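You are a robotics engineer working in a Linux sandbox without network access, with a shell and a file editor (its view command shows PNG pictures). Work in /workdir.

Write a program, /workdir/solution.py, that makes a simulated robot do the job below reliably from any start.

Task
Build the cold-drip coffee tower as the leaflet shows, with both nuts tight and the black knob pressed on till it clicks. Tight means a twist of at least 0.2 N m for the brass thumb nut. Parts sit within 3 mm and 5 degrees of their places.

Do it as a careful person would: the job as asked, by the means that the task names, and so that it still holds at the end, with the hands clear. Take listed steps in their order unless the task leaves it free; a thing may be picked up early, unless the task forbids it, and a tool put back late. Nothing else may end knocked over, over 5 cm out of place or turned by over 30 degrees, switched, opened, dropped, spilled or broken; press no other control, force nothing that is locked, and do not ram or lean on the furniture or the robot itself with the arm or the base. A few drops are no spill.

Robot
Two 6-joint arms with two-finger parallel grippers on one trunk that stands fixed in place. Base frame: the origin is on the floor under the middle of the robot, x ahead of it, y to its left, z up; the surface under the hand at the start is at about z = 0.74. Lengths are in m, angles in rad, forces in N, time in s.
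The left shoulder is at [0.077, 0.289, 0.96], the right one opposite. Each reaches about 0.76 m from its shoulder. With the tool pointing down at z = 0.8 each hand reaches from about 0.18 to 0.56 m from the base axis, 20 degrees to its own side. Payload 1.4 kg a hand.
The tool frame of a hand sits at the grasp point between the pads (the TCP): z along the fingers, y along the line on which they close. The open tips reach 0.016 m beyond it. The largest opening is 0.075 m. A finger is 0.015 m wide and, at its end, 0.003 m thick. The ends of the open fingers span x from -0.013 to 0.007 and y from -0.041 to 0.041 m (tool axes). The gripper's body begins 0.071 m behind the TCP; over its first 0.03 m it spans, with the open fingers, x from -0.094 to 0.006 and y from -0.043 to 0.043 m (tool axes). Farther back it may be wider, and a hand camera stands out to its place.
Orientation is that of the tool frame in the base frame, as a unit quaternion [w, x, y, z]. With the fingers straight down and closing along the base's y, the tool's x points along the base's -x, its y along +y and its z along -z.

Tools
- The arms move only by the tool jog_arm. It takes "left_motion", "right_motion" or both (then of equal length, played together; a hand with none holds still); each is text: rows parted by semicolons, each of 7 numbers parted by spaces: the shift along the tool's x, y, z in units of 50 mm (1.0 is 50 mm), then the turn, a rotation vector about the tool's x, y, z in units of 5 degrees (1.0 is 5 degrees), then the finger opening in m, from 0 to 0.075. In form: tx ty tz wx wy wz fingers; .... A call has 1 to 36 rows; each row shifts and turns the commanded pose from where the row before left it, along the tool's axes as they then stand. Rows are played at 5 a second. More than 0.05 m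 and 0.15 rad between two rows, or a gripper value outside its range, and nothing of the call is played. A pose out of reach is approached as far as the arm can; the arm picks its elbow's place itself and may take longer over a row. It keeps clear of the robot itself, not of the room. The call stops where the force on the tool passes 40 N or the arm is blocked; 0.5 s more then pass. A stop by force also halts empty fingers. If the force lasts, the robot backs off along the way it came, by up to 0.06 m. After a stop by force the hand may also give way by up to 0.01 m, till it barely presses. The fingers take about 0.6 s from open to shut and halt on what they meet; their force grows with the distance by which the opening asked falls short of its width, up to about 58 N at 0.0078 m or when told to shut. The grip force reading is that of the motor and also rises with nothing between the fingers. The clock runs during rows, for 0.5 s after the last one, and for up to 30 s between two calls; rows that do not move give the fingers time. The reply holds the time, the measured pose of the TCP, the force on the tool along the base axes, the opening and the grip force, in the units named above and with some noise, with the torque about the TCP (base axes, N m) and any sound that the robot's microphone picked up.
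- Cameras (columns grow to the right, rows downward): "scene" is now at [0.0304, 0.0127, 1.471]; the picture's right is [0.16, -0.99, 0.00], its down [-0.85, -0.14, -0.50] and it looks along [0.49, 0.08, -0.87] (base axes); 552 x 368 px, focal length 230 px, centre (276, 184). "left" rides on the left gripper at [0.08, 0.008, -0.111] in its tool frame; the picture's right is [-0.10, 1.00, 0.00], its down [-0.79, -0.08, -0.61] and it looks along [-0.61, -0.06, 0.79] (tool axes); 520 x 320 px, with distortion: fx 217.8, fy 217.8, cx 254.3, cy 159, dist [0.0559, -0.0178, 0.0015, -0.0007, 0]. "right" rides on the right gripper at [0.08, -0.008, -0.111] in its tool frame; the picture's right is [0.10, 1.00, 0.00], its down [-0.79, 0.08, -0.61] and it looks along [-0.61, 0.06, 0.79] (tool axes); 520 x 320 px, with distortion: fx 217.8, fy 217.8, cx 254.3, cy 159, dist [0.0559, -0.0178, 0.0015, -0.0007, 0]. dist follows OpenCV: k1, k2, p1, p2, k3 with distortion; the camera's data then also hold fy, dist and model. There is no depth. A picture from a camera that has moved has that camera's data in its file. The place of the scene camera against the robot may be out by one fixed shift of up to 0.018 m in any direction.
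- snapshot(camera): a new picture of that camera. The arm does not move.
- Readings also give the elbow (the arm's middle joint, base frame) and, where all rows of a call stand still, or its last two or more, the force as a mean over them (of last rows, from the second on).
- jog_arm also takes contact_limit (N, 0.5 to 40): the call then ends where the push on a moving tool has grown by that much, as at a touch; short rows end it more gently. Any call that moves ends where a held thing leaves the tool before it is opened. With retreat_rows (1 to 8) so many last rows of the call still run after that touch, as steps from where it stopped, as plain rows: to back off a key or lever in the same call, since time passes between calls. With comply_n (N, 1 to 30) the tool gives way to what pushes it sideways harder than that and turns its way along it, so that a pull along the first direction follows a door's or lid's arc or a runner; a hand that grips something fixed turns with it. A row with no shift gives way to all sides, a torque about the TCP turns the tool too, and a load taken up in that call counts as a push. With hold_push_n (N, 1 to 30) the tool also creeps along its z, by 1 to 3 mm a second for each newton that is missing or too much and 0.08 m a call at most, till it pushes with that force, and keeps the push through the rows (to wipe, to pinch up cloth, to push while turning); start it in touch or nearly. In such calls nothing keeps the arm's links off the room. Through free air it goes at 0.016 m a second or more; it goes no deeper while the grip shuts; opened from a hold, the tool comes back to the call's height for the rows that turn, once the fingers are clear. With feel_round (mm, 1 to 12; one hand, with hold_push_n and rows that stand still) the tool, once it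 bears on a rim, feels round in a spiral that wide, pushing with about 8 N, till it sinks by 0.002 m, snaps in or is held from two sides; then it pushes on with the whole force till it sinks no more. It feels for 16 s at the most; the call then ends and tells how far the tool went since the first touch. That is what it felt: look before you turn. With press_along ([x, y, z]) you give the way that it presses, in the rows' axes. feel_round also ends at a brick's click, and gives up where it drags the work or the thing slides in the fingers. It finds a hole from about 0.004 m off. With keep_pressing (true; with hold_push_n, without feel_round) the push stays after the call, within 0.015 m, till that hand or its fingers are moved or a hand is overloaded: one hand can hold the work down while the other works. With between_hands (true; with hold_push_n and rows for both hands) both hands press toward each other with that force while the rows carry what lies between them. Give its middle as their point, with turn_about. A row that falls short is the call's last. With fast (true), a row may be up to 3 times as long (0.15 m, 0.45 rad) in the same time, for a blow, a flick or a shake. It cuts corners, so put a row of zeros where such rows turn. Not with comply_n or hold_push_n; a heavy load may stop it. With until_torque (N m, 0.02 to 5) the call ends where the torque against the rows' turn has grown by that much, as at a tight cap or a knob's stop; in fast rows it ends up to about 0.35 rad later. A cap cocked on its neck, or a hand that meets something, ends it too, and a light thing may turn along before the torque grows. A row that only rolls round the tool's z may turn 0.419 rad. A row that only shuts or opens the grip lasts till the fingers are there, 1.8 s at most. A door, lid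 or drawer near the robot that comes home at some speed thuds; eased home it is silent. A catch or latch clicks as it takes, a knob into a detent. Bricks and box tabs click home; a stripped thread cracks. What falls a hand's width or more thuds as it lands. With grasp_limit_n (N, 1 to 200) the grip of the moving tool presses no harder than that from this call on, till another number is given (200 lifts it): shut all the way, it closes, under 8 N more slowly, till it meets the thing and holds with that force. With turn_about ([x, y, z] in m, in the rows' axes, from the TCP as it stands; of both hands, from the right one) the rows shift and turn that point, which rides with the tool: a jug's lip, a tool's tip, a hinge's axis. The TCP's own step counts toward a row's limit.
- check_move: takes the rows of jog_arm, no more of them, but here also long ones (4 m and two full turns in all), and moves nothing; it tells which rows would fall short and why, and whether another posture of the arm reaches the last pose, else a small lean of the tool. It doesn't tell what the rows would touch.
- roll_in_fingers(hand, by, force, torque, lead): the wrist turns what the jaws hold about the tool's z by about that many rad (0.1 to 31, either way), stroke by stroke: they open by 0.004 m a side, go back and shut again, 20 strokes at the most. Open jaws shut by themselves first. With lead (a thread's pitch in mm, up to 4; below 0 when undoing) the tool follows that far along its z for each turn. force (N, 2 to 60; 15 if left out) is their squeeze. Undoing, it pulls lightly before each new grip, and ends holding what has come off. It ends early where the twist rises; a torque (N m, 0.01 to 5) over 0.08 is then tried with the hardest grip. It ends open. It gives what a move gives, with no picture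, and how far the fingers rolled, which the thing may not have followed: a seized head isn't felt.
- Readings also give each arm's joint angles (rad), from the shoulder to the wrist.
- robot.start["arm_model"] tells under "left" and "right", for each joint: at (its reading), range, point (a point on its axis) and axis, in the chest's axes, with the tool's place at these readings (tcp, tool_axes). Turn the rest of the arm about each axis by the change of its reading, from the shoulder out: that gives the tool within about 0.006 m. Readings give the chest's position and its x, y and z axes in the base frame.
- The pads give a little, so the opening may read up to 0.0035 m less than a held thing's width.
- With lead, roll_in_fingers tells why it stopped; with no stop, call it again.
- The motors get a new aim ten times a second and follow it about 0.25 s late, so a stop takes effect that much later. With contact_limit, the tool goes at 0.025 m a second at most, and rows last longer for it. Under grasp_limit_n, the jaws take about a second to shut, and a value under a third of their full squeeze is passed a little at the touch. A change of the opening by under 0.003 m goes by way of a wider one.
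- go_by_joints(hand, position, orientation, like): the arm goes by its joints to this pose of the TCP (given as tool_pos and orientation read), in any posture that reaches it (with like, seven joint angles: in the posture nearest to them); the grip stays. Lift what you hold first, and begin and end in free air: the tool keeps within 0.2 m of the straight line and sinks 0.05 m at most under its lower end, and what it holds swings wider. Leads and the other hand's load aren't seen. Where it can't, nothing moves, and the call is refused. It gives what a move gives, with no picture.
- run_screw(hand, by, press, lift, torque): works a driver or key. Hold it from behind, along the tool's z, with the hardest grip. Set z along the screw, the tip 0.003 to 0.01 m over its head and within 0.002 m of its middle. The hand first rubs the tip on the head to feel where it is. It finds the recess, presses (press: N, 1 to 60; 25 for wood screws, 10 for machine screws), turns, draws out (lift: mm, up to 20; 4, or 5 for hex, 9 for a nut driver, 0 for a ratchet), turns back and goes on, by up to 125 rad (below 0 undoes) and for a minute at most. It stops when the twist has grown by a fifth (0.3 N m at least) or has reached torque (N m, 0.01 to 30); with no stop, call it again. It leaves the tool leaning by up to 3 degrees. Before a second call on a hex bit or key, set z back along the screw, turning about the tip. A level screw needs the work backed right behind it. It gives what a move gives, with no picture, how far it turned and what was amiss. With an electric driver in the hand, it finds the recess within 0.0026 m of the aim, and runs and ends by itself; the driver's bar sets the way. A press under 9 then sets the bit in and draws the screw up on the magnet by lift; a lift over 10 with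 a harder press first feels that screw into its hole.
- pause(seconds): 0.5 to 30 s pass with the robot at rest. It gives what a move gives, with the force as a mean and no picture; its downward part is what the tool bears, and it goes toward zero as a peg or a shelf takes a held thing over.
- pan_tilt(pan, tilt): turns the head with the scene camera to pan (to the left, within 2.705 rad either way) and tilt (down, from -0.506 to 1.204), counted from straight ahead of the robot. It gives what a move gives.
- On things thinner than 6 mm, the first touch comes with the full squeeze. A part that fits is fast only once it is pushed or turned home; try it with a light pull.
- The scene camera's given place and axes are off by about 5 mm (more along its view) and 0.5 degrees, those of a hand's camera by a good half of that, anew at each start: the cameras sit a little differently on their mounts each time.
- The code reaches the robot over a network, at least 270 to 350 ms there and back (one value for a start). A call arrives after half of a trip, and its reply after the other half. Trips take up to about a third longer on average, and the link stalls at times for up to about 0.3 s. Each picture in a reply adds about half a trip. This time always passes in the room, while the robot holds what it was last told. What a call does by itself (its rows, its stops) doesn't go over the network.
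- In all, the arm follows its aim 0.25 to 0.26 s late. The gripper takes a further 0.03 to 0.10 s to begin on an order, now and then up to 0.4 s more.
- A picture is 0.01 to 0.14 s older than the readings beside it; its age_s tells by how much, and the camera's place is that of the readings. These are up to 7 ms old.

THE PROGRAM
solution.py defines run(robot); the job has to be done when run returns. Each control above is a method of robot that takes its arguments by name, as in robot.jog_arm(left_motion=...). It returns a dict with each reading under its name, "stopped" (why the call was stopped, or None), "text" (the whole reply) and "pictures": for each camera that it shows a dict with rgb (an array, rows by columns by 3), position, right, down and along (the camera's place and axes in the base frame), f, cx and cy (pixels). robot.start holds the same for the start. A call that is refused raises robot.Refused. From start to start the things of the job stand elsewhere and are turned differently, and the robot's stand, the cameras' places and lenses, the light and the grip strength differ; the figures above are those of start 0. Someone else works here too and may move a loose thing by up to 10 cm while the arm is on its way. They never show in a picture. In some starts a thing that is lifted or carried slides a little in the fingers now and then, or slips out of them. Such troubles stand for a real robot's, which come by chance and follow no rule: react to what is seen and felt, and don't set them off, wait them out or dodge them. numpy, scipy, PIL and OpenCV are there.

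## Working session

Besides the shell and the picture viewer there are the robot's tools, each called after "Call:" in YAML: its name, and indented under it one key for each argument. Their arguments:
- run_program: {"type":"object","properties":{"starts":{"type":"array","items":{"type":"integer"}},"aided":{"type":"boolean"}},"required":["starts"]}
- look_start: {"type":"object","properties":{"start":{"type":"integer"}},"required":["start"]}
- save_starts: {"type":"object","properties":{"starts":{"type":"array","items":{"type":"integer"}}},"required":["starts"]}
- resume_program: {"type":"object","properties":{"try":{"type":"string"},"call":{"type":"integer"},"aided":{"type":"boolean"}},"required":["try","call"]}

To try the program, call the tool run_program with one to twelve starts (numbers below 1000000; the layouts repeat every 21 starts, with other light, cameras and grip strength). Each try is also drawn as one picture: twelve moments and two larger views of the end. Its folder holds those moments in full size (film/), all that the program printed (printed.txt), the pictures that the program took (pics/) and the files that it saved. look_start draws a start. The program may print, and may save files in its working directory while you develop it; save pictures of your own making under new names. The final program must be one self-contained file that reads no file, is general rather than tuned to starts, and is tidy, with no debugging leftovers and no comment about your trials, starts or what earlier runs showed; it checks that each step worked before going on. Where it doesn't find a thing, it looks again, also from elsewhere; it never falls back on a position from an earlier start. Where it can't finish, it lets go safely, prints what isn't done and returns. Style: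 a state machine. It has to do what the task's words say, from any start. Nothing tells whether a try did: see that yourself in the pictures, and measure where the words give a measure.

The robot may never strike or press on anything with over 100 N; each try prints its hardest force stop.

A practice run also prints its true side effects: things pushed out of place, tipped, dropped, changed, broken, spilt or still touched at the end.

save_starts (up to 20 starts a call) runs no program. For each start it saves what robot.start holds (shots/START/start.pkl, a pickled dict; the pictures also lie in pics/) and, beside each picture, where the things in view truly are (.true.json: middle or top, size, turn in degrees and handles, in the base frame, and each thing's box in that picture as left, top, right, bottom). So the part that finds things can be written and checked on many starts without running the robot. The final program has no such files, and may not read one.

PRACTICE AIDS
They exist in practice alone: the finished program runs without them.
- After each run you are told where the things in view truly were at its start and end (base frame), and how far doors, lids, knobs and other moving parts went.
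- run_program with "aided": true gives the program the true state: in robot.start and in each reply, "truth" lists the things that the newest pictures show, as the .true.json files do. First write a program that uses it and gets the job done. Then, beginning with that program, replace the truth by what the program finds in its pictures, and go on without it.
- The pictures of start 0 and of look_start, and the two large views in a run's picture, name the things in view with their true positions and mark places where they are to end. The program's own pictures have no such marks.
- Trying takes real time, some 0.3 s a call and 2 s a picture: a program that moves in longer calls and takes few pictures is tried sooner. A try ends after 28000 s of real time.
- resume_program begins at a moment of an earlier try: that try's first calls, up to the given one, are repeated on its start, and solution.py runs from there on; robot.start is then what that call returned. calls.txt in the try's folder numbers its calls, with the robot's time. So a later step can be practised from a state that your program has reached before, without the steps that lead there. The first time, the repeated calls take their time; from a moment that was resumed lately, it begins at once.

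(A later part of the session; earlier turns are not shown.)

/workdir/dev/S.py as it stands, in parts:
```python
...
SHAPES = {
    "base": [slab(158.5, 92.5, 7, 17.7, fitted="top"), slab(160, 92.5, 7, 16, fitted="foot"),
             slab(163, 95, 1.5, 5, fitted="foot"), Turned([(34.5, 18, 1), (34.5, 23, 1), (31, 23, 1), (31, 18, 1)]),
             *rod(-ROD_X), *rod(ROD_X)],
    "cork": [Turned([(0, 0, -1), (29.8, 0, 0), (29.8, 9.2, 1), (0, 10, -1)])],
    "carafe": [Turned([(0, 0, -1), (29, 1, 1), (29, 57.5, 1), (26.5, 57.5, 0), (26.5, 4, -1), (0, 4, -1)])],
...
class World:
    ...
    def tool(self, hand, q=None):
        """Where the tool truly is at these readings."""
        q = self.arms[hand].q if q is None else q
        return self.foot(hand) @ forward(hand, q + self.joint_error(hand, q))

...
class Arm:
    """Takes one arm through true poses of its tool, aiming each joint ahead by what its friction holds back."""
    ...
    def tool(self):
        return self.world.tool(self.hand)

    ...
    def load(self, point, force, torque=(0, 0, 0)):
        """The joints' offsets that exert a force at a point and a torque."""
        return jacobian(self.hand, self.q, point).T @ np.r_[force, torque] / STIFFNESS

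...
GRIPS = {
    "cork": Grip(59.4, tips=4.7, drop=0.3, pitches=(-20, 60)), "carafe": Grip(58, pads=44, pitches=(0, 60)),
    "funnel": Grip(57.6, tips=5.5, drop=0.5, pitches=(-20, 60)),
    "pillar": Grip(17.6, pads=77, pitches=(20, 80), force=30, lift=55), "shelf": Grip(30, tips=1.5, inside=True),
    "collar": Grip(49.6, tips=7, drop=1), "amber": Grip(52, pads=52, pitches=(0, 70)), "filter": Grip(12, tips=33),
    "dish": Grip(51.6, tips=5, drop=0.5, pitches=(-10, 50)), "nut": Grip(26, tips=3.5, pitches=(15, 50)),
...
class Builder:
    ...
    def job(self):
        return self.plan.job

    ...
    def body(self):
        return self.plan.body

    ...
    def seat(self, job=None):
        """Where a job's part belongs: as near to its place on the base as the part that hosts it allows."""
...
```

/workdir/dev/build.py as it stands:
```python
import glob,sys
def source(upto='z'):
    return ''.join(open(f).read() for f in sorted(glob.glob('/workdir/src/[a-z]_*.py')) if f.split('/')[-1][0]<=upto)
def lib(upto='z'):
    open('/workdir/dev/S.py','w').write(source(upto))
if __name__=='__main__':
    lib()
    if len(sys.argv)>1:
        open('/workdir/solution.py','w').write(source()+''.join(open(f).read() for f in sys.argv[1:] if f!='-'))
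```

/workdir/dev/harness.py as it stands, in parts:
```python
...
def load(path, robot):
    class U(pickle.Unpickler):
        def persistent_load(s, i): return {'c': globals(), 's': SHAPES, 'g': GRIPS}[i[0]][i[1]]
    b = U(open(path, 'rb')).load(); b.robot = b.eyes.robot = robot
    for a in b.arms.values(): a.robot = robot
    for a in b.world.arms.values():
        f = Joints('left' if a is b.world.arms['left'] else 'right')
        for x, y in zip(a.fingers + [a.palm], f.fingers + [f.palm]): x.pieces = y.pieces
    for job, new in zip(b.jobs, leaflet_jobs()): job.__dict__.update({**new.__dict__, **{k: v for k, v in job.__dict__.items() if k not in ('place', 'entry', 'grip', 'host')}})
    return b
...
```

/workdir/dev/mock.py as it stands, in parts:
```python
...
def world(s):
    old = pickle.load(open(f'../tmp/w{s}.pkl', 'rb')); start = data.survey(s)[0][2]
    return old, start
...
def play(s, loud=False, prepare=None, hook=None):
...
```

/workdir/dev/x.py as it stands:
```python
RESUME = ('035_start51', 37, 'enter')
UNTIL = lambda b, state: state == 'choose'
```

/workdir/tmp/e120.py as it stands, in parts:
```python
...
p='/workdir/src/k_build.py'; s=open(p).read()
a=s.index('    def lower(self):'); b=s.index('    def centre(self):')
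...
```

Call:
resume_program:
  try: "035_start51"
  call: 37
  aided: true

```text
start 51: the program ran to its end; ended at 119 s after 16 calls; force stops 1, the hardest at 45 N; side effects: none; picture: runs/036_start51/film.png
truly, at the start (base frame, m): tower base middle [0.426, 0.095, 0.857], turned -89.0 degrees; cork mat middle [0.306, 0.121, 0.745], turned 60.0 degrees; glass carafe middle [0.388, -0.056, 0.769], turned 55.0 degrees; white funnel lid middle [0.287, -0.039, 0.747], turned -83.0 degrees; wooden pillar middle [0.545, -0.064, 0.793], turned -92.0 degrees; wooden pillar middle [0.543, -0.112, 0.793], turned -92.0 degrees; wooden pillar middle [0.593, -0.065, 0.793], turned -92.0 degrees; wooden pillar middle [0.591, -0.113, 0.793], turned -92.0 degrees; tower shelf middle [0.576, 0.069, 0.745], turned -91.0 degrees; black collar middle [0.448, 0.296, 0.748], turned -167.0 degrees; tower shelf middle [0.574, 0.256, 0.745], turned -89.0 degrees; black collar middle [0.492, 0.384, 0.748], turned 97.0 degrees; amber grounds cylinder middle [0.364, 0.233, 0.773], turned -91.0 degrees; ceramic filter disc middle [0.354, 0.394, 0.761], turned -151.0 degrees; steel drip dish middle [0.264, 0.367, 0.747], turned -13.0 degrees; blue water flask middle [0.35, 0.312, 0.779], turned -99.0 degrees
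truly, at the end (base frame, m): tower base middle [0.591, 0.086, 0.805], turned -91.0 degrees; cork mat middle [0.306, 0.121, 0.745], turned 60.0 degrees; glass carafe middle [0.388, -0.056, 0.769], turned 55.0 degrees; white funnel lid middle [0.287, -0.039, 0.747], turned -83.0 degrees; wooden pillar middle [0.545, -0.064, 0.793], turned -92.0 degrees; wooden pillar middle [0.543, -0.112, 0.793], turned -92.0 degrees; wooden pillar middle [0.593, -0.065, 0.793], turned -92.0 degrees; wooden pillar middle [0.591, -0.113, 0.793], turned -92.0 degrees; tower shelf middle [0.521, 0.087, 0.793], turned -91.0 degrees; tower shelf middle [0.574, 0.256, 0.745], turned -89.0 degrees; black collar middle [0.492, 0.384, 0.748], turned 97.0 degrees; amber grounds cylinder middle [0.364, 0.233, 0.773], turned -91.0 degrees; steel drip dish middle [0.264, 0.367, 0.747], turned -13.0 degrees; blue water flask middle [0.35, 0.312, 0.779], turned -99.0 degrees; brass valve needle middle [0.566, -0.148, 0.808], turned -92.0 degrees; wooden flask lid middle [0.289, -0.119, 0.746], turned -94.0 degrees
Setback in state enter: the left arm stopped in row 7 (left hand): the force on the tool passed its limit at 45 N (the readings are from after the stop); the commanded pose is now the measured one
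Setback in state carry: the shelf has left the fingers
```

```bash
cd /workdir; cat runs/036_start51/log.txt | cut -c1-300; sed -n 30,45p runs/035_start51/calls.txt | cut -c1-200; echo; cat runs/036_start51/calls.txt | cut -c1-200 | tail -25; head -30 runs/035_start51/log.txt | cut -c1-200
```

```text
38 87 SETBACK enter the left arm stopped in row 7 (left hand): the force on the tool passed its limit at 45 N (the readings are from after the stop); the commanded pose is now the measured one 
44 98 suit 0.23 1 -1.87
45 107 SETBACK carry the shelf has left the fingers 
51 116 amiss base 0.20
51 116 find base None None
51 116 amiss shelf 0.16
51 116 find shelf 0.17 0.11 0.07 [554.2 349.6 740. ] 0.00
51 116 amiss shelf 0.33
51 116 find shelf 0.10 [539.3 172.2 740. ] 0.00
51 116 amiss collar 0.31
51 116 find collar 0.07 0.06 0.06 [391.7 352.5 740. ] 0.00
51 116 amiss collar 0.10
51 116 find collar 0.12 0.09 0.08 [385.7 366.4 740. ] 0.00
51 116 revisit 0.33 [ 2.7 -1.3  0. ] 0.01
53 116 amiss base 0.19
53 116 find base None None
53 116 amiss shelf 0.21
53 116 find shelf 0.13 0.11 0.11 [553.4 346.5 740. ] 0.00
53 116 amiss shelf 0.34
53 116 find shelf None None
53 116 amiss collar 0.28
53 116 find collar 0.11 0.07 0.06 [385.7 366.9 740. ] 0.00
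53 116 amiss collar 0.11
53 116 find collar 0.11 0.10 0.07 [385.8 366.6 740. ] 0.00
53 116 END real 43 cpu 5
30 76.2 s jog_arm
31 76.5 s snapshot
32 77.0 s snapshot
33 79.4 s jog_arm
34 81.5 s jog_arm
35 81.8 s snapshot
36 82.3 s snapshot
37 84.4 s jog_arm
38 86.4 s jog_arm
39 88.5 s jog_arm
40 90.1 s jog_arm
41 90.4 s snapshot
42 90.8 s snapshot
43 93.0 s jog_arm
44 95.2 s jog_arm
45 97.2 s jog_arm

29 70.6 s jog_arm
30 76.2 s jog_arm
31 76.5 s snapshot
32 77.0 s snapshot
33 79.4 s jog_arm
34 81.5 s jog_arm
35 81.8 s snapshot
36 82.3 s snapshot
37 84.4 s jog_arm
38 86.7 s jog_arm
39 88.4 s go_by_joints
40 89.4 s go_by_joints
41 89.7 s snapshot
42 90.2 s snapshot
43 92.6 s jog_arm
44 98.2 s jog_arm
45 106.7 s jog_arm
46 107.8 s go_by_joints
47 108.8 s go_by_joints
48 110.6 s jog_arm
49 115.7 s jog_arm
50 116.0 s snapshot
51 116.4 s snapshot
52 118.3 s snapshot
53 118.8 s snapshot
7 9 find leaflet 0.58 0.56 0.42 [672.7 166.6 740. ] 0.00
7 9 find base 0.47 0.38 0.26 [437.6  94.6 740. ] 0.00
7 9 find rack 0.42 0.38 0.37 [578.8 -88.2 740. ] 0.00
7 9 find shelf 0.51 0.45 0.29 [586.7 252.7 740. ] 0.00
7 9 find shelf 0.45 0.25 0.24 [584.3  68.5 740. ] 0.00
7 9 find flask 0.55 0.52 0.45 [365.  312.7 740. ] 0.00
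7 9 find amber 0.54 0.41 0.33 [378.7 236.5 740. ] 0.00
7 9 find cork 0.56 0.45 0.44 [319.8 123.1 740. ] 0.00
7 9 find lid 0.50 0.38 0.34 [ 300.6 -117.9  740. ] 0.00
7 9 find funnel 0.75 0.36 [297.3 -36.6 740. ] 0.00
7 9 find dish 0.64 0.14 0.10 [278.2 372.2 740. ] 0.00
7 9 find filter 0.47 0.24 0.22 [371.6 398.8 740. ] 0.00
7 9 find collar 0.46 0.45 0.28 [505.5 382.7 740. ] 0.00
7 9 find collar 0.45 0.29 0.08 [460.1 296.4 740. ] 0.00
7 9 find nut 0.69 0.49 [ 248.3 -193.6  740. ] 0.00
7 9 find nut 0.52 [ 342.8 -197.5  740. ] 0.00
7 9 find knob 0.42 [ 419.3 -154.5  740. ] 0.00
7 9 find carafe 0.60 0.58 0.50 [399.7 -54.7 740. ] 0.00
15 29 PLAN lower shelf left 25 0.16 0.46 -6 -4 0
23 50 approach 0.79
24 53 grasp miss [-0.6  0.8 -2.5]
25 55 grasp miss [-0.2  0.9 -1.9]
26 56 grasp miss [ 0.1 -0.  -0.4]
27 62 width 30.90 0.0
28 65 suit 0.65 1 -3.83
32 76 carry 0.70 [ -0.1  -0.2 141. ] [ 3.7  0.4 21.3] 1.71
32 76 suit 0.85 1 -3.83
36 82 align 0.71 [ -1.3  -1.2 132.1] 0.57 [ 0.  15.5  0.  -1.5  7.4 -7. ] [0.2 0.2 0.2]
37 84 align 0.71 [ -0.3   0.2 132.2] 1.00 [ 0.  15.4  0.  -0.4 -0.6 -3.4] [0.3 0.4 0.3]
38 86 enter [ 0.  -0.1 -4.6] [-1.3  0.4 -0.6]
```

View /workdir/runs/036_start51/film.png

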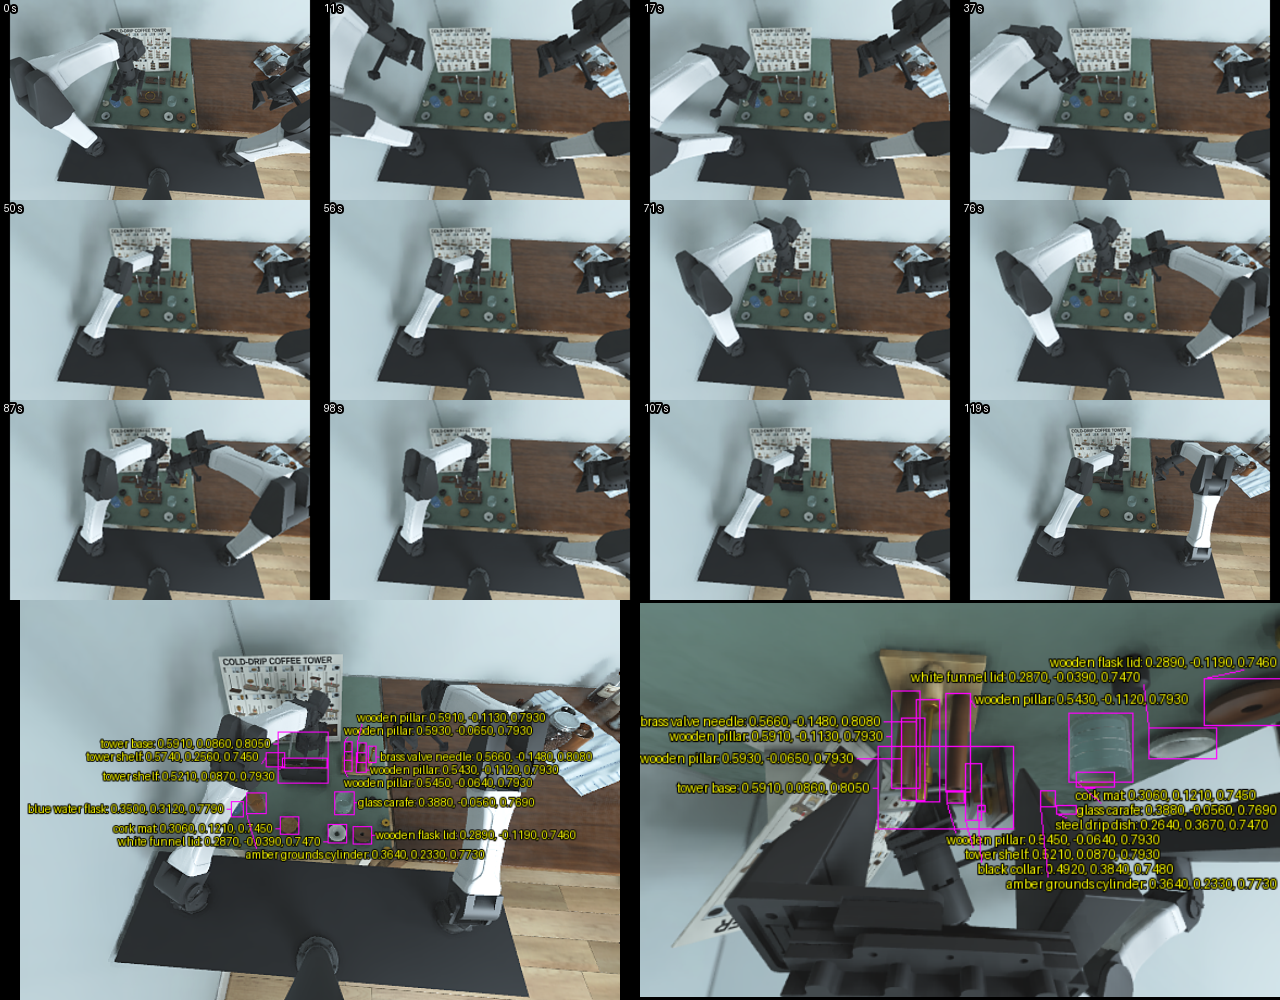

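```bash
cd /workdir/dev; cat st.py | head -30; python3 - <<'EOF'
import pickle, S
from S import *
class U(pickle.Unpickler):
    def persistent_load(s, i): return {'c': S.__dict__, 's': SHAPES, 'g': GRIPS}[i[0]][i[1]]
for r,f in (('035_start51','0037_enter'),('036_start51','0037_enter')):
    b=U(open(f'../runs/{r}/state/{f}.pkl','rb')).load()
    print(r,[(j.name,j.place,j.entry) for j in b.jobs])
EOF
sed -i "s/for job, new in zip(b.jobs, leaflet_jobs()): job/for job, new in [(j, n) for j in b.jobs for n in leaflet_jobs() if n.name == j.name]: job/" harness.py; grep -n "for job, new" harness.py | cut -c1-120; python3 build.py harness.py x.py
```

```text
"""offline loading of state dumps"""
import S,pickle,glob,time
from S import *
np.set_printoptions(precision=2,suppress=True,linewidth=200)
def load(run,call,state='*'):
    path=sorted(glob.glob('/workdir/runs/%s*/state/%04d_%s.pkl'%(run,call,state)))[0]
    class U(pickle.Unpickler):
        def persistent_load(s,i): return {'c':vars(S),'s':SHAPES,'g':GRIPS}[i[0]][i[1]]
    b=U(open(path,'rb')).load()
    return b
035_start51 [('lower shelf', array([0.   , 0.   , 0.108]), 0.126)]
036_start51 [('lower shelf', array([0.   , 0.   , 0.018]), 0.005)]
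62:    for job, new in [(j, n) for j in b.jobs for n in leaflet_jobs() if n.name == j.name]: job.__dict__.update({**new.
```

Call:
resume_program:
  try: "035_start51"
  call: 37
  aided: true

```text
start 51: the program ran to its end; ended at 113 s after 17 calls; force stops 0; side effects: none; picture: runs/037_start51/film.png
truly, at the start (base frame, m): tower base middle [0.426, 0.095, 0.857], turned -89.0 degrees; cork mat middle [0.306, 0.121, 0.745], turned 60.0 degrees; glass carafe middle [0.388, -0.056, 0.769], turned 55.0 degrees; white funnel lid middle [0.287, -0.039, 0.747], turned -83.0 degrees; wooden pillar middle [0.545, -0.064, 0.793], turned -92.0 degrees; wooden pillar middle [0.543, -0.112, 0.793], turned -92.0 degrees; wooden pillar middle [0.593, -0.065, 0.793], turned -92.0 degrees; wooden pillar middle [0.591, -0.113, 0.793], turned -92.0 degrees; tower shelf middle [0.576, 0.069, 0.745], turned -91.0 degrees; black collar middle [0.448, 0.296, 0.748], turned -167.0 degrees; tower shelf middle [0.574, 0.256, 0.745], turned -89.0 degrees; black collar middle [0.492, 0.384, 0.748], turned 97.0 degrees; amber grounds cylinder middle [0.364, 0.233, 0.773], turned -91.0 degrees; ceramic filter disc middle [0.354, 0.394, 0.761], turned -151.0 degrees; steel drip dish middle [0.264, 0.367, 0.747], turned -13.0 degrees; blue water flask middle [0.35, 0.312, 0.779], turned -99.0 degrees
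truly, at the end (base frame, m): tower base middle [0.426, 0.095, 0.857], turned -89.0 degrees; cork mat middle [0.306, 0.121, 0.745], turned 60.0 degrees; glass carafe middle [0.388, -0.056, 0.769], turned 55.0 degrees; white funnel lid middle [0.287, -0.039, 0.747], turned -83.0 degrees; wooden pillar middle [0.545, -0.064, 0.793], turned -92.0 degrees; wooden pillar middle [0.543, -0.112, 0.793], turned -92.0 degrees; wooden pillar middle [0.593, -0.065, 0.793], turned -92.0 degrees; wooden pillar middle [0.591, -0.113, 0.793], turned -92.0 degrees; tower shelf middle [0.426, 0.095, 0.768], turned -89.0 degrees; black collar middle [0.448, 0.296, 0.748], turned -167.0 degrees; tower shelf middle [0.574, 0.256, 0.745], turned -89.0 degrees; black collar middle [0.492, 0.384, 0.748], turned 97.0 degrees; amber grounds cylinder middle [0.364, 0.233, 0.773], turned -91.0 degrees; ceramic filter disc middle [0.354, 0.394, 0.761], turned -151.0 degrees; steel drip dish middle [0.264, 0.367, 0.747], turned -13.0 degrees; blue water flask middle [0.35, 0.312, 0.779], turned -99.0 degrees
Setback in state check: the lower shelf is not at its place
```

```bash
cd /workdir; cat runs/037_start51/log.txt | cut -c1-300
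```

```text
38 86 enter [ 0.1 -0.  -4.6] [-1.1  0.9 -1.5]
39 88 press [ -0.2  -0.2 -10.9] [ 2.8 -2.2  1.3]
40 90 stage [1.  0.2 1. ] 101.00 [ 1.5 -1.   0.6]
41 92 stage [ 0.2 -2.1  0.2] 76.00 [ 0.4  0.2 -0.1]
42 94 stage [ 1.9  0.2 -0.4] 51.00 [ 0.5 -0.2  1.3]
43 96 stage [ 0.7 -2.3  0.5] 26.00 [0.9 0.3 0.2]
44 98 stage [ 2.1 -0.1  0.9] 1.00 [ 0.  -0.7  0.2]
45 100 lower [ 1.5 -1.1  2.9] [ 2.4 -0.1 -0.7]
46 102 lower2 [ 1.3 -0.2 -4.7] [ 1.4  0.3 -0.5]
49 107 release 4.00 5.30
52 109 amiss base 0.32
52 109 find base 0.10 0.09 0.08 [373.5 120.4 740. ] 0.00
52 109 CHECK lower shelf 0.12 [-0.3 -2.2  0. ] 0.04 0.32
52 109 SETBACK check the lower shelf is not at its place 
54 113 END real 32 cpu 1
```

```bash
cd /workdir/dev; cat > m2.py <<'EOF'
import mock, S
from mock import *
S.Arm.load = lambda s, *a: np.zeros(6)
def prep(b):
    b.jobs=[j for j in b.jobs if j.name in ('lower shelf','upper shelf')]
    old=S.Arm.press; n=[0]
    def press(a,path,*r,**k):
        if b.robot.state=='slide':
            n[0]+=1
            if n[0]<8 or 30<n[0]<34:
                lim=b.job.entry-0.017
                path=[q for q in path if (b.world.tool(a.hand,q)@b.body.pose).p[2]-b.seat().p[2]>lim-0.002] or [a.q]
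                path=np.array(path)
        else: n[0]=30 if 8<=n[0]<30 else n[0]
        return old(a,path,*r,**k)
    S.Arm.press=press
play(4,True,prep)
EOF
OMP_NUM_THREADS=1 python3 m2.py 2>&1 | grep -E "stage|stir|EASE|lower|SETB|==|Error" | cut -c1-170; : > x.py; python3 build.py harness.py x.py
```

```text
0 choose PLAN lower shelf left 25 0.21 0.45 6 3 0
51 slide stage [ 0.3  0.2 11.3] 101.00 [0. 0. 0.]
57 slide stir [ 0.9 -0.2 -4.5] [0. 0. 0.]
58 slide stage [ 0.9 -0.2  6.8] 101.00 [0. 0. 0.]
59 slide stir [ 0.9 -0.2  0. ] [0. 0. 0.]
61 slide stage [ 0.9 -0.2  6.8] 101.00 [0. 0. 0.]
64 slide EASE [  0.2   0.2 112.4] 0.13 0.80
66 slide stage [ 0.2  0.2 11.4] 101.00 [0. 0. 0.]
72 slide stir [ 0.1 -0.1 -8.9] [0. 0. 0.]
73 slide stage [ 0.1 -0.1 -0.2] 101.00 [0. 0. 0.]
75 slide stage [0.2 0.  0.4] 76.00 [0. 0. 0.]
77 slide stage [0.2 0.1 0.1] 51.00 [0. 0. 0.]
79 slide stage [ 0.2  0.3 -0. ] 26.00 [0. 0. 0.]
81 slide stage [-0.1 -0.1 -0. ] 1.00 [0. 0. 0.]
83 lower lower [-0.1 -0.1  1.8] [0. 0. 0.]
85 lower lower2 [-0.1 -0.1  0. ] [0. 0. 0.]
91 check CHECK lower shelf 0.80 [-0.1  0.1 -0. ] 0.08 0.80
lower shelf: seated at 89 s, 0.1 mm and 0.1 degrees from its place
143 slide stage [ 0.   0.  11.3] 1.00 [0. 0. 0.]
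149 slide stir [ 0.8 -0.  -4.5] [0. 0. 0.]
150 slide stage [ 0.8 -0.   6.8] 1.00 [0. 0. 0.]
156 slide stir [ 0.2  0.3 -6.8] [0. 0. 0.]
157 slide stage [ 0.2  0.3 -0. ] 1.00 [0. 0. 0.]
159 lower lower [0.2 0.3 1.9] [0. 0. 0.]
161 lower lower2 [0.2 0.3 0. ] [0. 0. 0.]
== 4 cpu 7 sim 181 {}
{'choose': 10, 'approach': 29, 'grasp': 16, 'carry': 28, 'align': 10, 'enter': 8, 'slide': 48, 'lower': 7, 'release': 8, 'check': 4, 'withdraw': 14}
```

Call:
run_program:
  starts: [52,53,54,55]

```text
start 52: the program ran to its end; ended at 2326 s after 967 calls; force stops 0; side effects: none; picture: runs/038_start52/film.png
truly, at the start (base frame, m): tower base middle [0.409, 0.093, 0.857], turned 85.0 degrees; cork mat middle [0.296, 0.046, 0.745], turned -105.0 degrees; glass carafe middle [0.407, -0.044, 0.769], turned -107.0 degrees; white funnel lid middle [0.313, -0.051, 0.747], turned 45.0 degrees; wooden pillar middle [0.536, -0.083, 0.793], turned -96.0 degrees; wooden pillar middle [0.531, -0.13, 0.793], turned -96.0 degrees; wooden pillar middle [0.584, -0.088, 0.793], turned -96.0 degrees; wooden pillar middle [0.579, -0.136, 0.793], turned -96.0 degrees; tower shelf middle [0.536, 0.04, 0.745], turned -77.0 degrees; black collar middle [0.277, 0.137, 0.748], turned -8.0 degrees; tower shelf middle [0.563, 0.282, 0.745], turned -104.0 degrees; black collar middle [0.283, 0.268, 0.748], turned 97.0 degrees; amber grounds cylinder middle [0.384, 0.263, 0.773], turned -8.0 degrees; ceramic filter disc middle [0.462, 0.293, 0.761], turned 81.0 degrees; steel drip dish middle [0.402, 0.424, 0.747], turned -111.0 degrees; blue water flask middle [0.311, 0.392, 0.779], turned -19.0 degrees
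truly, at the end (base frame, m): tower base middle [0.407, 0.093, 0.857], turned 86.0 degrees; cork mat middle [0.408, 0.093, 0.763], turned -49.0 degrees; glass carafe middle [0.409, 0.094, 0.797], turned -129.0 degrees; white funnel lid middle [0.408, 0.094, 0.826], turned 96.0 degrees; wooden pillar middle [0.404, 0.034, 0.803], turned -104.0 degrees; wooden pillar middle [0.403, 0.033, 0.903], turned -74.0 degrees; wooden pillar middle [0.412, 0.153, 0.803], turned -28.0 degrees; wooden pillar middle [0.411, 0.153, 0.903], turned -73.0 degrees; tower shelf middle [0.408, 0.093, 0.853], turned -94.0 degrees; black collar middle [0.407, 0.093, 0.958], turned -6.0 degrees; tower shelf middle [0.408, 0.093, 0.953], turned -94.0 degrees; black collar middle [0.408, 0.093, 0.858], turned 122.0 degrees; amber grounds cylinder middle [0.408, 0.093, 0.883], turned -94.0 degrees; ceramic filter disc middle [0.409, 0.093, 0.891], turned 78.0 degrees; steel drip dish middle [0.409, 0.093, 0.917], turned 149.0 degrees; blue water flask middle [0.406, 0.093, 0.989], turned -127.0 degrees
cork mat: seated at 110 s, 0.5 mm and 0.9 degrees from its place
carafe: seated at 192 s, 1.6 mm and 1.3 degrees from its place
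funnel lid: seated at 278 s, 1.1 mm and 1.4 degrees from its place
lower pillar 1: seated at 364 s, 0.5 mm and 1.7 degrees from its place
lower pillar 2: seated at 467 s, 0.5 mm and 0.4 degrees from its place
lower shelf: seated at 552 s, 1.2 mm and 0.0 degrees from its place
lower collar: seated at 622 s, 1.6 mm and 4.3 degrees from its place
amber cylinder: seated at 698 s, 0.4 mm and 0.8 degrees from its place
filter disc: seated at 768 s, 0.7 mm and 0.5 degrees from its place
drip dish: seated at 832 s, 0.7 mm and 0.2 degrees from its place
upper pillar 1: seated at 905 s, 0.5 mm and 0.4 degrees from its place
Setback in state grasp: the left arm is held back
upper pillar 2: seated at 1038 s, 2.5 mm and 0.5 degrees from its place
upper shelf: seated at 1131 s, 0.8 mm and 0.8 degrees from its place
nut 1: tightened with 0.33 N m
nut 1: seated at 1539 s, 0.5 mm and 0.3 degrees from its place
nut 2: tightened with 0.33 N m
nut 2: seated at 1950 s, 0.7 mm and 0.2 degrees from its place
upper collar: seated at 2007 s, 0.7 mm and 0.3 degrees from its place
water flask: seated at 2087 s, 0.4 mm and 0.1 degrees from its place
needle: seated at 2158 s, 3.2 mm and 0.5 degrees from its place
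wooden lid: seated at 2238 s, 1.4 mm and 0.3 degrees from its place
knob: clicked
knob: seated at 2314 s, 0.4 mm and 1.0 degrees from its place
The tower is built, both nuts are tight and the knob is pressed home.

start 53: the program ran to its end; ended at 2279 s after 891 calls; force stops 0; side effects: none; picture: runs/038_start53/film.png
truly, at the start (base frame, m): tower base middle [0.365, 0.087, 0.857], turned -83.0 degrees; cork mat middle [0.236, 0.061, 0.745], turned 160.0 degrees; glass carafe middle [0.334, -0.068, 0.769], turned -95.0 degrees; white funnel lid middle [0.231, -0.034, 0.747], turned -65.0 degrees; wooden pillar middle [0.474, -0.068, 0.793], turned -90.0 degrees; wooden pillar middle [0.474, -0.116, 0.793], turned -90.0 degrees; wooden pillar middle [0.522, -0.068, 0.793], turned -90.0 degrees; wooden pillar middle [0.522, -0.116, 0.793], turned -90.0 degrees; tower shelf middle [0.491, 0.049, 0.745], turned -94.0 degrees; black collar middle [0.238, 0.147, 0.748], turned 163.0 degrees; tower shelf middle [0.505, 0.282, 0.745], turned -87.0 degrees; black collar middle [0.239, 0.242, 0.748], turned 135.0 degrees; amber grounds cylinder middle [0.346, 0.234, 0.773], turned -90.0 degrees; ceramic filter disc middle [0.419, 0.229, 0.761], turned -115.0 degrees; steel drip dish middle [0.242, 0.35, 0.747], turned -106.0 degrees; blue water flask middle [0.414, 0.316, 0.779], turned 61.0 degrees
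truly, at the end (base frame, m): tower base middle [0.367, 0.086, 0.857], turned -85.0 degrees; cork mat middle [0.368, 0.087, 0.763], turned -141.0 degrees; glass carafe middle [0.367, 0.087, 0.797], turned -36.0 degrees; white funnel lid middle [0.368, 0.087, 0.826], turned -31.0 degrees; wooden pillar middle [0.372, 0.026, 0.803], turned -106.0 degrees; wooden pillar middle [0.372, 0.027, 0.903], turned -65.0 degrees; wooden pillar middle [0.362, 0.146, 0.803], turned -16.0 degrees; wooden pillar middle [0.362, 0.147, 0.903], turned -7.0 degrees; tower shelf middle [0.367, 0.087, 0.853], turned -85.0 degrees; black collar middle [0.367, 0.087, 0.958], turned 143.0 degrees; tower shelf middle [0.368, 0.087, 0.953], turned -85.0 degrees; black collar middle [0.367, 0.087, 0.858], turned -166.0 degrees; amber grounds cylinder middle [0.367, 0.087, 0.883], turned 179.0 degrees; ceramic filter disc middle [0.368, 0.087, 0.891], turned -97.0 degrees; steel drip dish middle [0.368, 0.087, 0.917], turned -149.0 degrees; blue water flask middle [0.366, 0.088, 0.989], turned 17.0 degrees
cork mat: seated at 102 s, 0.5 mm and 1.1 degrees from its place
carafe: seated at 191 s, 0.7 mm and 0.1 degrees from its place
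funnel lid: seated at 267 s, 0.6 mm and 1.6 degrees from its place
lower pillar 1: seated at 355 s, 0.8 mm and 0.9 degrees from its place
lower pillar 2: seated at 468 s, 1.0 mm and 0.5 degrees from its place
lower shelf: seated at 561 s, 1.5 mm and 1.7 degrees from its place
lower collar: seated at 658 s, 1.4 mm and 4.4 degrees from its place
amber cylinder: seated at 729 s, 0.6 mm and 0.2 degrees from its place
filter disc: seated at 802 s, 1.0 mm and 0.5 degrees from its place
drip dish: seated at 871 s, 0.6 mm and 0.4 degrees from its place
upper pillar 1: seated at 957 s, 1.1 mm and 0.2 degrees from its place
upper pillar 2: seated at 1036 s, 0.3 mm and 0.3 degrees from its place
upper shelf: seated at 1123 s, 0.4 mm and 0.5 degrees from its place
nut 1: tightened with 0.36 N m
nut 1: seated at 1520 s, 0.8 mm and 0.2 degrees from its place
nut 2: tightened with 0.33 N m
nut 2: seated at 1909 s, 0.5 mm and 0.2 degrees from its place
upper collar: seated at 1971 s, 0.8 mm and 0.4 degrees from its place
water flask: seated at 2040 s, 0.6 mm and 0.1 degrees from its place
needle: seated at 2112 s, 2.2 mm and 0.2 degrees from its place
wooden lid: seated at 2190 s, 1.9 mm and 0.9 degrees from its place
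knob: clicked
knob: seated at 2266 s, 1.2 mm and 0.8 degrees from its place
The tower is built, both nuts are tight and the knob is pressed home.

start 54: the program ran to its end; ended at 2239 s after 910 calls; force stops 0; side effects: none; picture: runs/038_start54/film.png
truly, at the start (base frame, m): tower base middle [0.452, 0.099, 0.857], turned -91.0 degrees; cork mat middle [0.311, 0.061, 0.745], turned -69.0 degrees; glass carafe middle [0.345, -0.052, 0.769], turned -95.0 degrees; white funnel lid middle [0.232, -0.042, 0.747], turned -155.0 degrees; wooden pillar middle [0.512, -0.074, 0.793], turned -86.0 degrees; wooden pillar middle [0.515, -0.122, 0.793], turned -86.0 degrees; wooden pillar middle [0.56, -0.071, 0.793], turned -86.0 degrees; wooden pillar middle [0.563, -0.119, 0.793], turned -86.0 degrees; tower shelf middle [0.578, 0.111, 0.745], turned -90.0 degrees; black collar middle [0.284, 0.153, 0.748], turned -97.0 degrees; tower shelf middle [0.525, 0.35, 0.745], turned -177.0 degrees; black collar middle [0.325, 0.235, 0.748], turned -62.0 degrees; amber grounds cylinder middle [0.423, 0.237, 0.773], turned -117.0 degrees; ceramic filter disc middle [0.343, 0.395, 0.761], turned -97.0 degrees; steel drip dish middle [0.307, 0.325, 0.747], turned -95.0 degrees; blue water flask middle [0.392, 0.325, 0.779], turned -90.0 degrees
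truly, at the end (base frame, m): tower base middle [0.449, 0.1, 0.857], turned -91.0 degrees; cork mat middle [0.45, 0.1, 0.763], turned -36.0 degrees; glass carafe middle [0.449, 0.1, 0.797], turned -48.0 degrees; white funnel lid middle [0.45, 0.1, 0.826], turned -36.0 degrees; wooden pillar middle [0.448, 0.04, 0.803], turned -70.0 degrees; wooden pillar middle [0.45, 0.16, 0.803], turned -71.0 degrees; wooden pillar middle [0.448, 0.04, 0.903], turned -71.0 degrees; wooden pillar middle [0.451, 0.16, 0.903], turned -50.0 degrees; tower shelf middle [0.449, 0.1, 0.953], turned -92.0 degrees; black collar middle [0.449, 0.101, 0.858], turned -34.0 degrees; tower shelf middle [0.449, 0.1, 0.853], turned 89.0 degrees; black collar middle [0.449, 0.1, 0.958], turned -70.0 degrees; amber grounds cylinder middle [0.448, 0.101, 0.883], turned -130.0 degrees; ceramic filter disc middle [0.448, 0.1, 0.891], turned -153.0 degrees; steel drip dish middle [0.448, 0.101, 0.917], turned -150.0 degrees; blue water flask middle [0.448, 0.1, 0.989], turned -122.0 degrees
cork mat: seated at 112 s, 0.4 mm and 0.6 degrees from its place
carafe: seated at 193 s, 0.4 mm and 0.7 degrees from its place
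funnel lid: seated at 272 s, 0.8 mm and 0.6 degrees from its place
lower pillar 1: seated at 358 s, 1.1 mm and 1.9 degrees from its place
lower pillar 2: seated at 442 s, 0.6 mm and 0.2 degrees from its place
lower shelf: seated at 538 s, 1.1 mm and 1.4 degrees from its place
lower collar: seated at 605 s, 0.6 mm and 1.0 degrees from its place
amber cylinder: seated at 682 s, 2.0 mm and 1.6 degrees from its place
filter disc: seated at 750 s, 0.8 mm and 0.8 degrees from its place
drip dish: seated at 815 s, 0.6 mm and 0.2 degrees from its place
upper pillar 1: seated at 891 s, 0.1 mm and 0.5 degrees from its place
upper pillar 2: seated at 980 s, 1.2 mm and 0.2 degrees from its place
upper shelf: seated at 1069 s, 0.8 mm and 0.1 degrees from its place
nut 1: tightened with 0.34 N m
nut 1: seated at 1458 s, 0.7 mm and 0.4 degrees from its place
nut 2: tightened with 0.36 N m
nut 2: seated at 1876 s, 0.8 mm and 0.2 degrees from its place
upper collar: seated at 1941 s, 1.2 mm and 0.3 degrees from its place
water flask: seated at 2005 s, 1.1 mm and 0.2 degrees from its place
needle: seated at 2081 s, 1.3 mm and 0.3 degrees from its place
wooden lid: seated at 2145 s, 1.4 mm and 0.9 degrees from its place
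knob: clicked
knob: seated at 2227 s, 0.7 mm and 0.4 degrees from its place
The tower is built, both nuts are tight and the knob is pressed home.

start 55: the program ran to its end; ended at 1375 s after 646 calls; force stops 0; side effects: none; picture: runs/038_start55/film.png
truly, at the start (base frame, m): tower base middle [0.485, 0.14, 0.857], turned -90.0 degrees; cork mat middle [0.438, -0.005, 0.745], turned -173.0 degrees; glass carafe middle [0.588, 0.065, 0.769], turned 22.0 degrees; white funnel lid middle [0.328, 0.072, 0.747], turned -79.0 degrees; wooden pillar middle [0.609, -0.041, 0.793], turned -95.0 degrees; wooden pillar middle [0.605, -0.089, 0.793], turned -95.0 degrees; wooden pillar middle [0.657, -0.045, 0.793], turned -95.0 degrees; wooden pillar middle [0.652, -0.093, 0.793], turned -95.0 degrees; tower shelf middle [0.607, 0.236, 0.745], turned -75.0 degrees; black collar middle [0.319, 0.196, 0.748], turned -78.0 degrees; tower shelf middle [0.571, 0.403, 0.745], turned 9.0 degrees; black collar middle [0.34, 0.285, 0.748], turned 82.0 degrees; amber grounds cylinder middle [0.435, 0.289, 0.773], turned 40.0 degrees; ceramic filter disc middle [0.518, 0.288, 0.761], turned -87.0 degrees; steel drip dish middle [0.338, 0.406, 0.747], turned -3.0 degrees; blue water flask middle [0.425, 0.43, 0.779], turned 168.0 degrees
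truly, at the end (base frame, m): tower base middle [0.457, 0.108, 0.857], turned -61.0 degrees; cork mat middle [0.457, 0.109, 0.763], turned -102.0 degrees; glass carafe middle [0.449, 0.126, 0.797], turned 23.0 degrees; white funnel lid middle [0.448, 0.125, 0.826], turned -1.0 degrees; wooden pillar middle [0.544, 0.032, 0.759], turned -151.0 degrees; wooden pillar middle [0.501, 0.03, 0.763], turned -171.0 degrees; wooden pillar middle [0.486, 0.055, 0.803], turned -67.0 degrees; wooden pillar middle [0.427, 0.16, 0.803], turned -130.0 degrees; tower shelf middle [0.456, 0.108, 0.853], turned -61.0 degrees; black collar middle [0.319, 0.196, 0.748], turned -78.0 degrees; tower shelf middle [0.571, 0.403, 0.745], turned 9.0 degrees; black collar middle [0.456, 0.107, 0.858], turned 129.0 degrees; amber grounds cylinder middle [0.457, 0.108, 0.883], turned -16.0 degrees; ceramic filter disc middle [0.457, 0.108, 0.891], turned -53.0 degrees; steel drip dish middle [0.457, 0.108, 0.917], turned -58.0 degrees; blue water flask middle [0.425, 0.43, 0.779], turned 168.0 degrees
cork mat: seated at 103 s, 1.1 mm and 1.6 degrees from its place
carafe: seated at 188 s, 2.2 mm and 0.9 degrees from its place
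carafe: seated at 230 s, 1.0 mm and 1.7 degrees from its place
Setback in state release: the left hand has lost its hold
Setback in state revisit: the fingers did not close on the funnel
Setback in state revisit: the fingers did not close on the funnel
funnel lid: seated at 365 s, 6.7 mm and 1.9 degrees from its place
Setback in state check: the lower pillar 1 is not at its place
Setback in state check: the lower pillar 1 is not at its place
lower pillar 1: seated at 719 s, 2.4 mm and 1.2 degrees from its place
Setback in state approach: the right arm is held back
lower pillar 2: seated at 862 s, 0.6 mm and 0.2 degrees from its place
lower shelf: seated at 945 s, 0.4 mm and 0.6 degrees from its place
lower collar: seated at 1015 s, 1.1 mm and 0.9 degrees from its place
amber cylinder: seated at 1083 s, 0.4 mm and 0.7 degrees from its place
filter disc: seated at 1148 s, 1.5 mm and 0.9 degrees from its place
drip dish: seated at 1207 s, 0.4 mm and 0.5 degrees from its place
Not done: carafe, funnel lid, upper pillar 1, upper pillar 2, upper shelf, nut 1, nut 2, upper collar, water flask, needle, wooden lid, knob
```

```bash
cd /workdir; grep -v -E "grasp miss|^[0-9]+ [0-9]+ (find|align) " runs/038_start55/log.txt | awk '$2<900' | cut -c1-230
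```

```text
15 27 PLAN cork mat left 15 0.15 2.81 -42 0 0
23 48 approach 0.72
26 54 width 58.30 19.8
27 57 suit 6.65 0.50 -0.44
31 70 carry 0.62 [ -1.6  -1.2 165.1] [ 4.5  0.1 20.3] 0.27
31 70 suit 6.66 0.50 -0.54
39 89 enter [-1.6  0.9 -2.5] [-0.6 -0.3  1.6]
40 91 press [-0.9 -0.8 -3.8] [ 3.5 -1.4 -0.7]
43 96 release 60.40 59.40
47 103 CHECK cork mat 0.81 [-0.2  1.1  0.2] 1.61 0.69
47 103 PLAN carafe right 60 0.53 1.79 30 -1 0
57 126 approach 0.57
60 134 width 56.80 20.4
61 137 suit 1.48 1 -0.94
69 155 carry 0.53 [-1.8  0.5 82.9] [38.9 -0.1 26.5] 1.17
69 155 suit 1.68 1 -0.97
79 174 enter [-0.9  0.1 -2.3] [-1.3 -1.9  2.1]
80 176 press [-1.1 -1.7 -2.3] [-1.6 -2.9  1.7]
82 176 centre [-1.  -1.2 -0.4]
83 179 centre [-0.7 -0.3  0.7]
84 181 release 60.00 60.00
88 188 CHECK carafe 0.46 [ 0.9  1.7 -1. ] 0.89 0.60
88 188 STRAYED carafe [ 1.2  2.  28. ]
93 199 revisit 0.60 [-2.4 -0.3  0.7] 0.22
99 212 width 57.20 19.8
101 212 centre [-0.9 -0.9  0.4]
102 216 centre [-0.7 -0.6 -0.3]
103 217 centre [-0.8 -0.5 -0.3]
104 219 centre [-0.6 -0.9 -0.4]
105 220 centre [ 0.2 -0.3  0.1]
106 222 release 74.00 74.10
111 230 CHECK carafe 0.43 [ 0.2  0.6 -0.8] 1.70 0.59
111 230 PLAN funnel lid left 15 0.11 1.74 -42 -1 0
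121 254 approach 0.90
123 260 width 56.70 19.1
124 262 suit 4.07 0.50 -1.20
129 276 carry 0.75 [ 0.1  2.7 97.5] [ 5.9 -0.2 22.3] 1.57
129 276 suit 5.74 0.50 -1.14
137 293 enter [-1.3  0.5 -3. ] [-1.7  0.8  0.1]
138 295 press [-1.4 -1.2 -6.1] [ 1.7 -0.9  2. ]
140 295 centre [-1.6 -0.8  0.5]
141 298 centre [-0.7 -0.8  0.4]
142 300 centre [-0.6 -0.7  0.5]
143 301 centre [-0.4 -0.4  0.6]
146 306 release 56.10 56.90
147 308 SETBACK release the left hand has lost its hold 
153 316 revisit 0.80 [-1.1  1.2  0.4] 0.47
163 337 width 6.10 21.2
163 337 SETBACK revisit the fingers did not close on the funnel 
170 345 revisit 0.38 [ 0.8  1.3 -0.1] 2.14
175 357 width 15.00 18.0
175 357 SETBACK revisit the fingers did not close on the funnel 
182 365 revisit 0.36 [ 0.8  1.3 -0.2] 2.14
184 365 CHECK funnel lid 0.58 [ 2.6 -0.8  6.1] 1.93 0.71
184 365 PLAN lower pillar 1 left 60 0.23 1.34 -12 -1 0
192 393 approach 0.63
194 399 width 17.20 27.8
195 402 suit 1.32 1 -1.39
199 413 amiss base 0.45
199 413 MOVED base [ 0.5 16.9 -0. ] 0.64
199 413 carry 0.87 [  0.1 -17.9 234.1] [67.3 -0.5 43.7] 0.63
199 413 suit 1.38 1 -0.74
208 428 enter [ 0.2  0.1 -7.6] [-0.4  1.1 -0.6]
209 430 stage [-0.7 -0.5 -2.2] 191.00 [ 2.  -1.2  1. ]
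210 432 stage [ 0.3  0.2 -4.1] 166.00 [ 0.3 -0.2  0.5]
211 434 stage [ 3.3 -2.4  2.8] 141.00 [-0.4  0.7  3.4]
212 436 stage [18.3 -5.2 27.4] 116.00 [-3.2  2.1  6.3]
213 442 stir [ -1.4   1.8 -13.1] [-0.5  0.8  0.5]
214 443 stage [ 1.6  2.9 -1.4] 116.00 [-0.3  0.4  1.7]
215 445 stage [5.4 3.6 8.4] 91.00 [-2.2  2.1  3.6]
216 451 stir [ -1.6   4.5 -10.7] [-1.7  3.2  2.1]
217 453 stage [-0.3  5.2 -1.9] 91.00 [-0.8  1.  -1.2]
218 454 stage [-0.8  2.8 -0.4] 66.00 [-1.1  1.4  3.4]
219 456 stage [4.  3.7 2.6] 41.00 [-2.1  1.2  3.5]
220 458 stage [ 0.8 -2.2  0.8] 16.00 [-2.   0.7  2. ]
221 460 lower [ 3.5 -0.1  5.8] [-3.2  0.   4.7]
222 462 lower2 [ 2.5 -1.   5.1] [-4.1  1.7  7.7]
223 464 release 33.60 33.80
226 467 amiss base 0.21
226 467 CHECK lower pillar 1 0.16 [ 2.1 -2.1 -0. ] 0.14 0.21
226 467 SETBACK check the lower pillar 1 is not at its place 
247 509 PLAN lower pillar 1 left 60 0.18 1.29 -36 -1 0
253 530 amiss base 0.34
253 530 MOVED base [-15.5 -26.3   0.3] 0.59
253 530 approach 0.62
253 530 PLAN lower pillar 1 left 60 0.26 1.36 -24 11 0
260 544 approach 0.65
265 554 width 15.80 28.6
266 558 suit 1.34 1 11.16
270 568 amiss base 0.37
270 568 MOVED base [-2.4 14.7 -0. ] 0.63
270 568 amiss flask 0.34
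270 568 carry 0.89 [  2.5 -15.7 233.4] [67.5  0.  44.1] 0.70
270 568 suit 1.34 0.50 13.72
274 574 amiss flask 0.37
276 579 enter [ 0.1  0.2 -0.2] [-0.2  0.   0.5]
277 581 press [ -6.4   4.2 -17.9] [ 1.8 -2.   0.4]
278 583 stage [-1.4  0.7 -0.2] 191.00 [ 2.3 -2.7 -0.1]
279 585 stage [-1.4  0.6  2.2] 166.00 [ 0.  -0.5  1.2]
280 587 stage [-1.5  1.2 -1.2] 141.00 [-1.1  0.9  1. ]
281 588 stage [-0.8  3.4  0.7] 116.00 [-0.7  0.9  0.6]
282 590 stage [2.3 5.2 9.6] 91.00 [-2.4  2.3  4.3]
283 596 stir [-2.   4.  -4.3] [-1.2  0.9  2.7]
284 598 stage [-0.9  4.7  4.9] 91.00 [-3.   0.3  2.5]
285 600 stage [-1.5  5.   1.5] 66.00 [-0.4  0.9  1.9]
286 602 stage [-1.8  2.5 -0.7] 41.00 [-0.5  0.8  1.5]
287 604 stage [ 0.9 -0.1  4.3] 16.00 [-2.  -0.3  1.3]
288 606 lower [ 2.2 -0.6  6.6] [-1.8  0.3  2.6]
289 608 lower2 [ 0.9 -1.7  5.3] [-4.8  3.8  3.7]
292 612 release 33.60 32.90
295 615 amiss base 0.17
295 615 CHECK lower pillar 1 0.07 [ 3.  -0.1 -0. ] 0.01 0.17
295 615 SETBACK check the lower pillar 1 is not at its place 
297 619 PLAN lower pillar 1 right 60 0.25 1.32 0 14 0
304 638 amiss base 0.21
304 638 MOVED base [ -9.4 -31.9   0. ] 0.58
304 638 approach 0.69
304 638 PLAN lower pillar 1 right 60 0.25 1.31 0 29 0
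311 649 approach 0.79
318 663 width 17.00 28.2
319 666 suit 1.28 0.50 28.36
324 677 amiss rack 0.35
324 677 MOVED rack [-4.7 -5.6  0. ] 0.68
324 677 carry 0.89 [  0.5  -0.2 232. ] [67.3  0.4 44.8] 0.28
324 677 suit 1.26 1 27.80
329 686 enter [ 0.1  0.  -1.8] [-1.8 -1.  -0.4]
330 688 press [ -0.9  -0.7 -12.3] [2.7 1.7 0.4]
331 689 stage [1.1 0.4 9.2] 191.00 [1.9 1.1 1.6]
332 695 stir [-0.6  0.8 -3.1] [1.4 1.5 1.3]
333 697 stage [0.4 0.1 2.4] 191.00 [-0.5  0.2  1.1]
334 699 stage [0.9 0.6 2.9] 166.00 [ 0.3 -0.8  1.9]
335 701 stage [0.1 0.9 2.4] 141.00 [ 0.1 -0.1  1.3]
336 703 stage [ 0.8 -0.5  2.7] 116.00 [-1.2  0.   1.2]
337 705 stage [0.1 0.4 1.5] 91.00 [-0.6 -0.3  1. ]
338 707 stage [0.5 0.3 1.1] 66.00 [-0.2 -0.5  1.9]
339 709 stage [-0.2 -0.1  0.2] 41.00 [-0.5  0.2  2. ]
340 711 stage [-0.1 -0.6 -2. ] 16.00 [-0.3 -0.9  1.9]
341 713 lower [ 1.6  1.5 12.4] [-5.3 -4.7  6.9]
342 715 lower2 [ 1.   1.3 11.7] [-4.4 -4.2  7.7]
343 716 release 33.60 33.80
346 719 amiss base 0.43
346 719 CHECK lower pillar 1 0.50 [ 0.7 -2.  -1.1] 1.19 0.58
365 760 PLAN lower pillar 2 right 55 0.73 9.36 -36 28 0
367 772 SETBACK approach the right arm is held back 
371 774 PLAN lower pillar 2 left 75 0.87 9.89 -18 -62 0
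379 795 approach 0.89
386 809 width 16.30 28.3
387 812 suit 16.37 1 -62.20
392 827 carry 0.89 [  0.3  -1.5 234.7] [76.4  0.2 24.8] 1.24
392 827 suit 18.52 0 -62.20
398 837 enter [ 0.3 -0.3 -3.1] [ 0.2 -0.1  0.6]
399 839 press [ -1.1   0.4 -13.4] [3.1 0.8 0.9]
400 840 stage [ 0.4  0.3 -0.6] 191.00 [-0.7  0.6  0.5]
401 842 stage [-0.1  0.2 -0.9] 166.00 [ 0.1 -0.5  1.4]
402 844 stage [-0.2 -0.4 -0.9] 141.00 [-0.9  0.1  1.9]
403 846 stage [ 1.   0.5 -0.7] 116.00 [-0.3  0.6  1.4]
404 848 stage [ 0.5 -0.7  3.2] 91.00 [0.9 1.3 0.6]
405 850 stage [ 0.4  0.8 -1.4] 66.00 [ 1.1 -0.5  0.6]
406 852 stage [-0.6 -0.8 -0.1] 41.00 [0.6 0.9 0.5]
407 854 stage [ 0.6  1.  -1.2] 16.00 [ 0.5 -0.4  1.8]
408 856 lower [-0.3 -0.2  1.1] [ 0.4 -0.1  0.9]
409 858 lower2 [-0.2  0.2 -0.7] [-0.5  1.1  4.2]
410 859 release 33.60 33.50
413 862 amiss amber 0.34
413 862 CHECK lower pillar 2 0.87 [-0.2  0.4  0.3] 0.22 0.75
413 862 PLAN lower shelf left 30 0.20 0.63 6 20 0
421 885 approach 0.74
```

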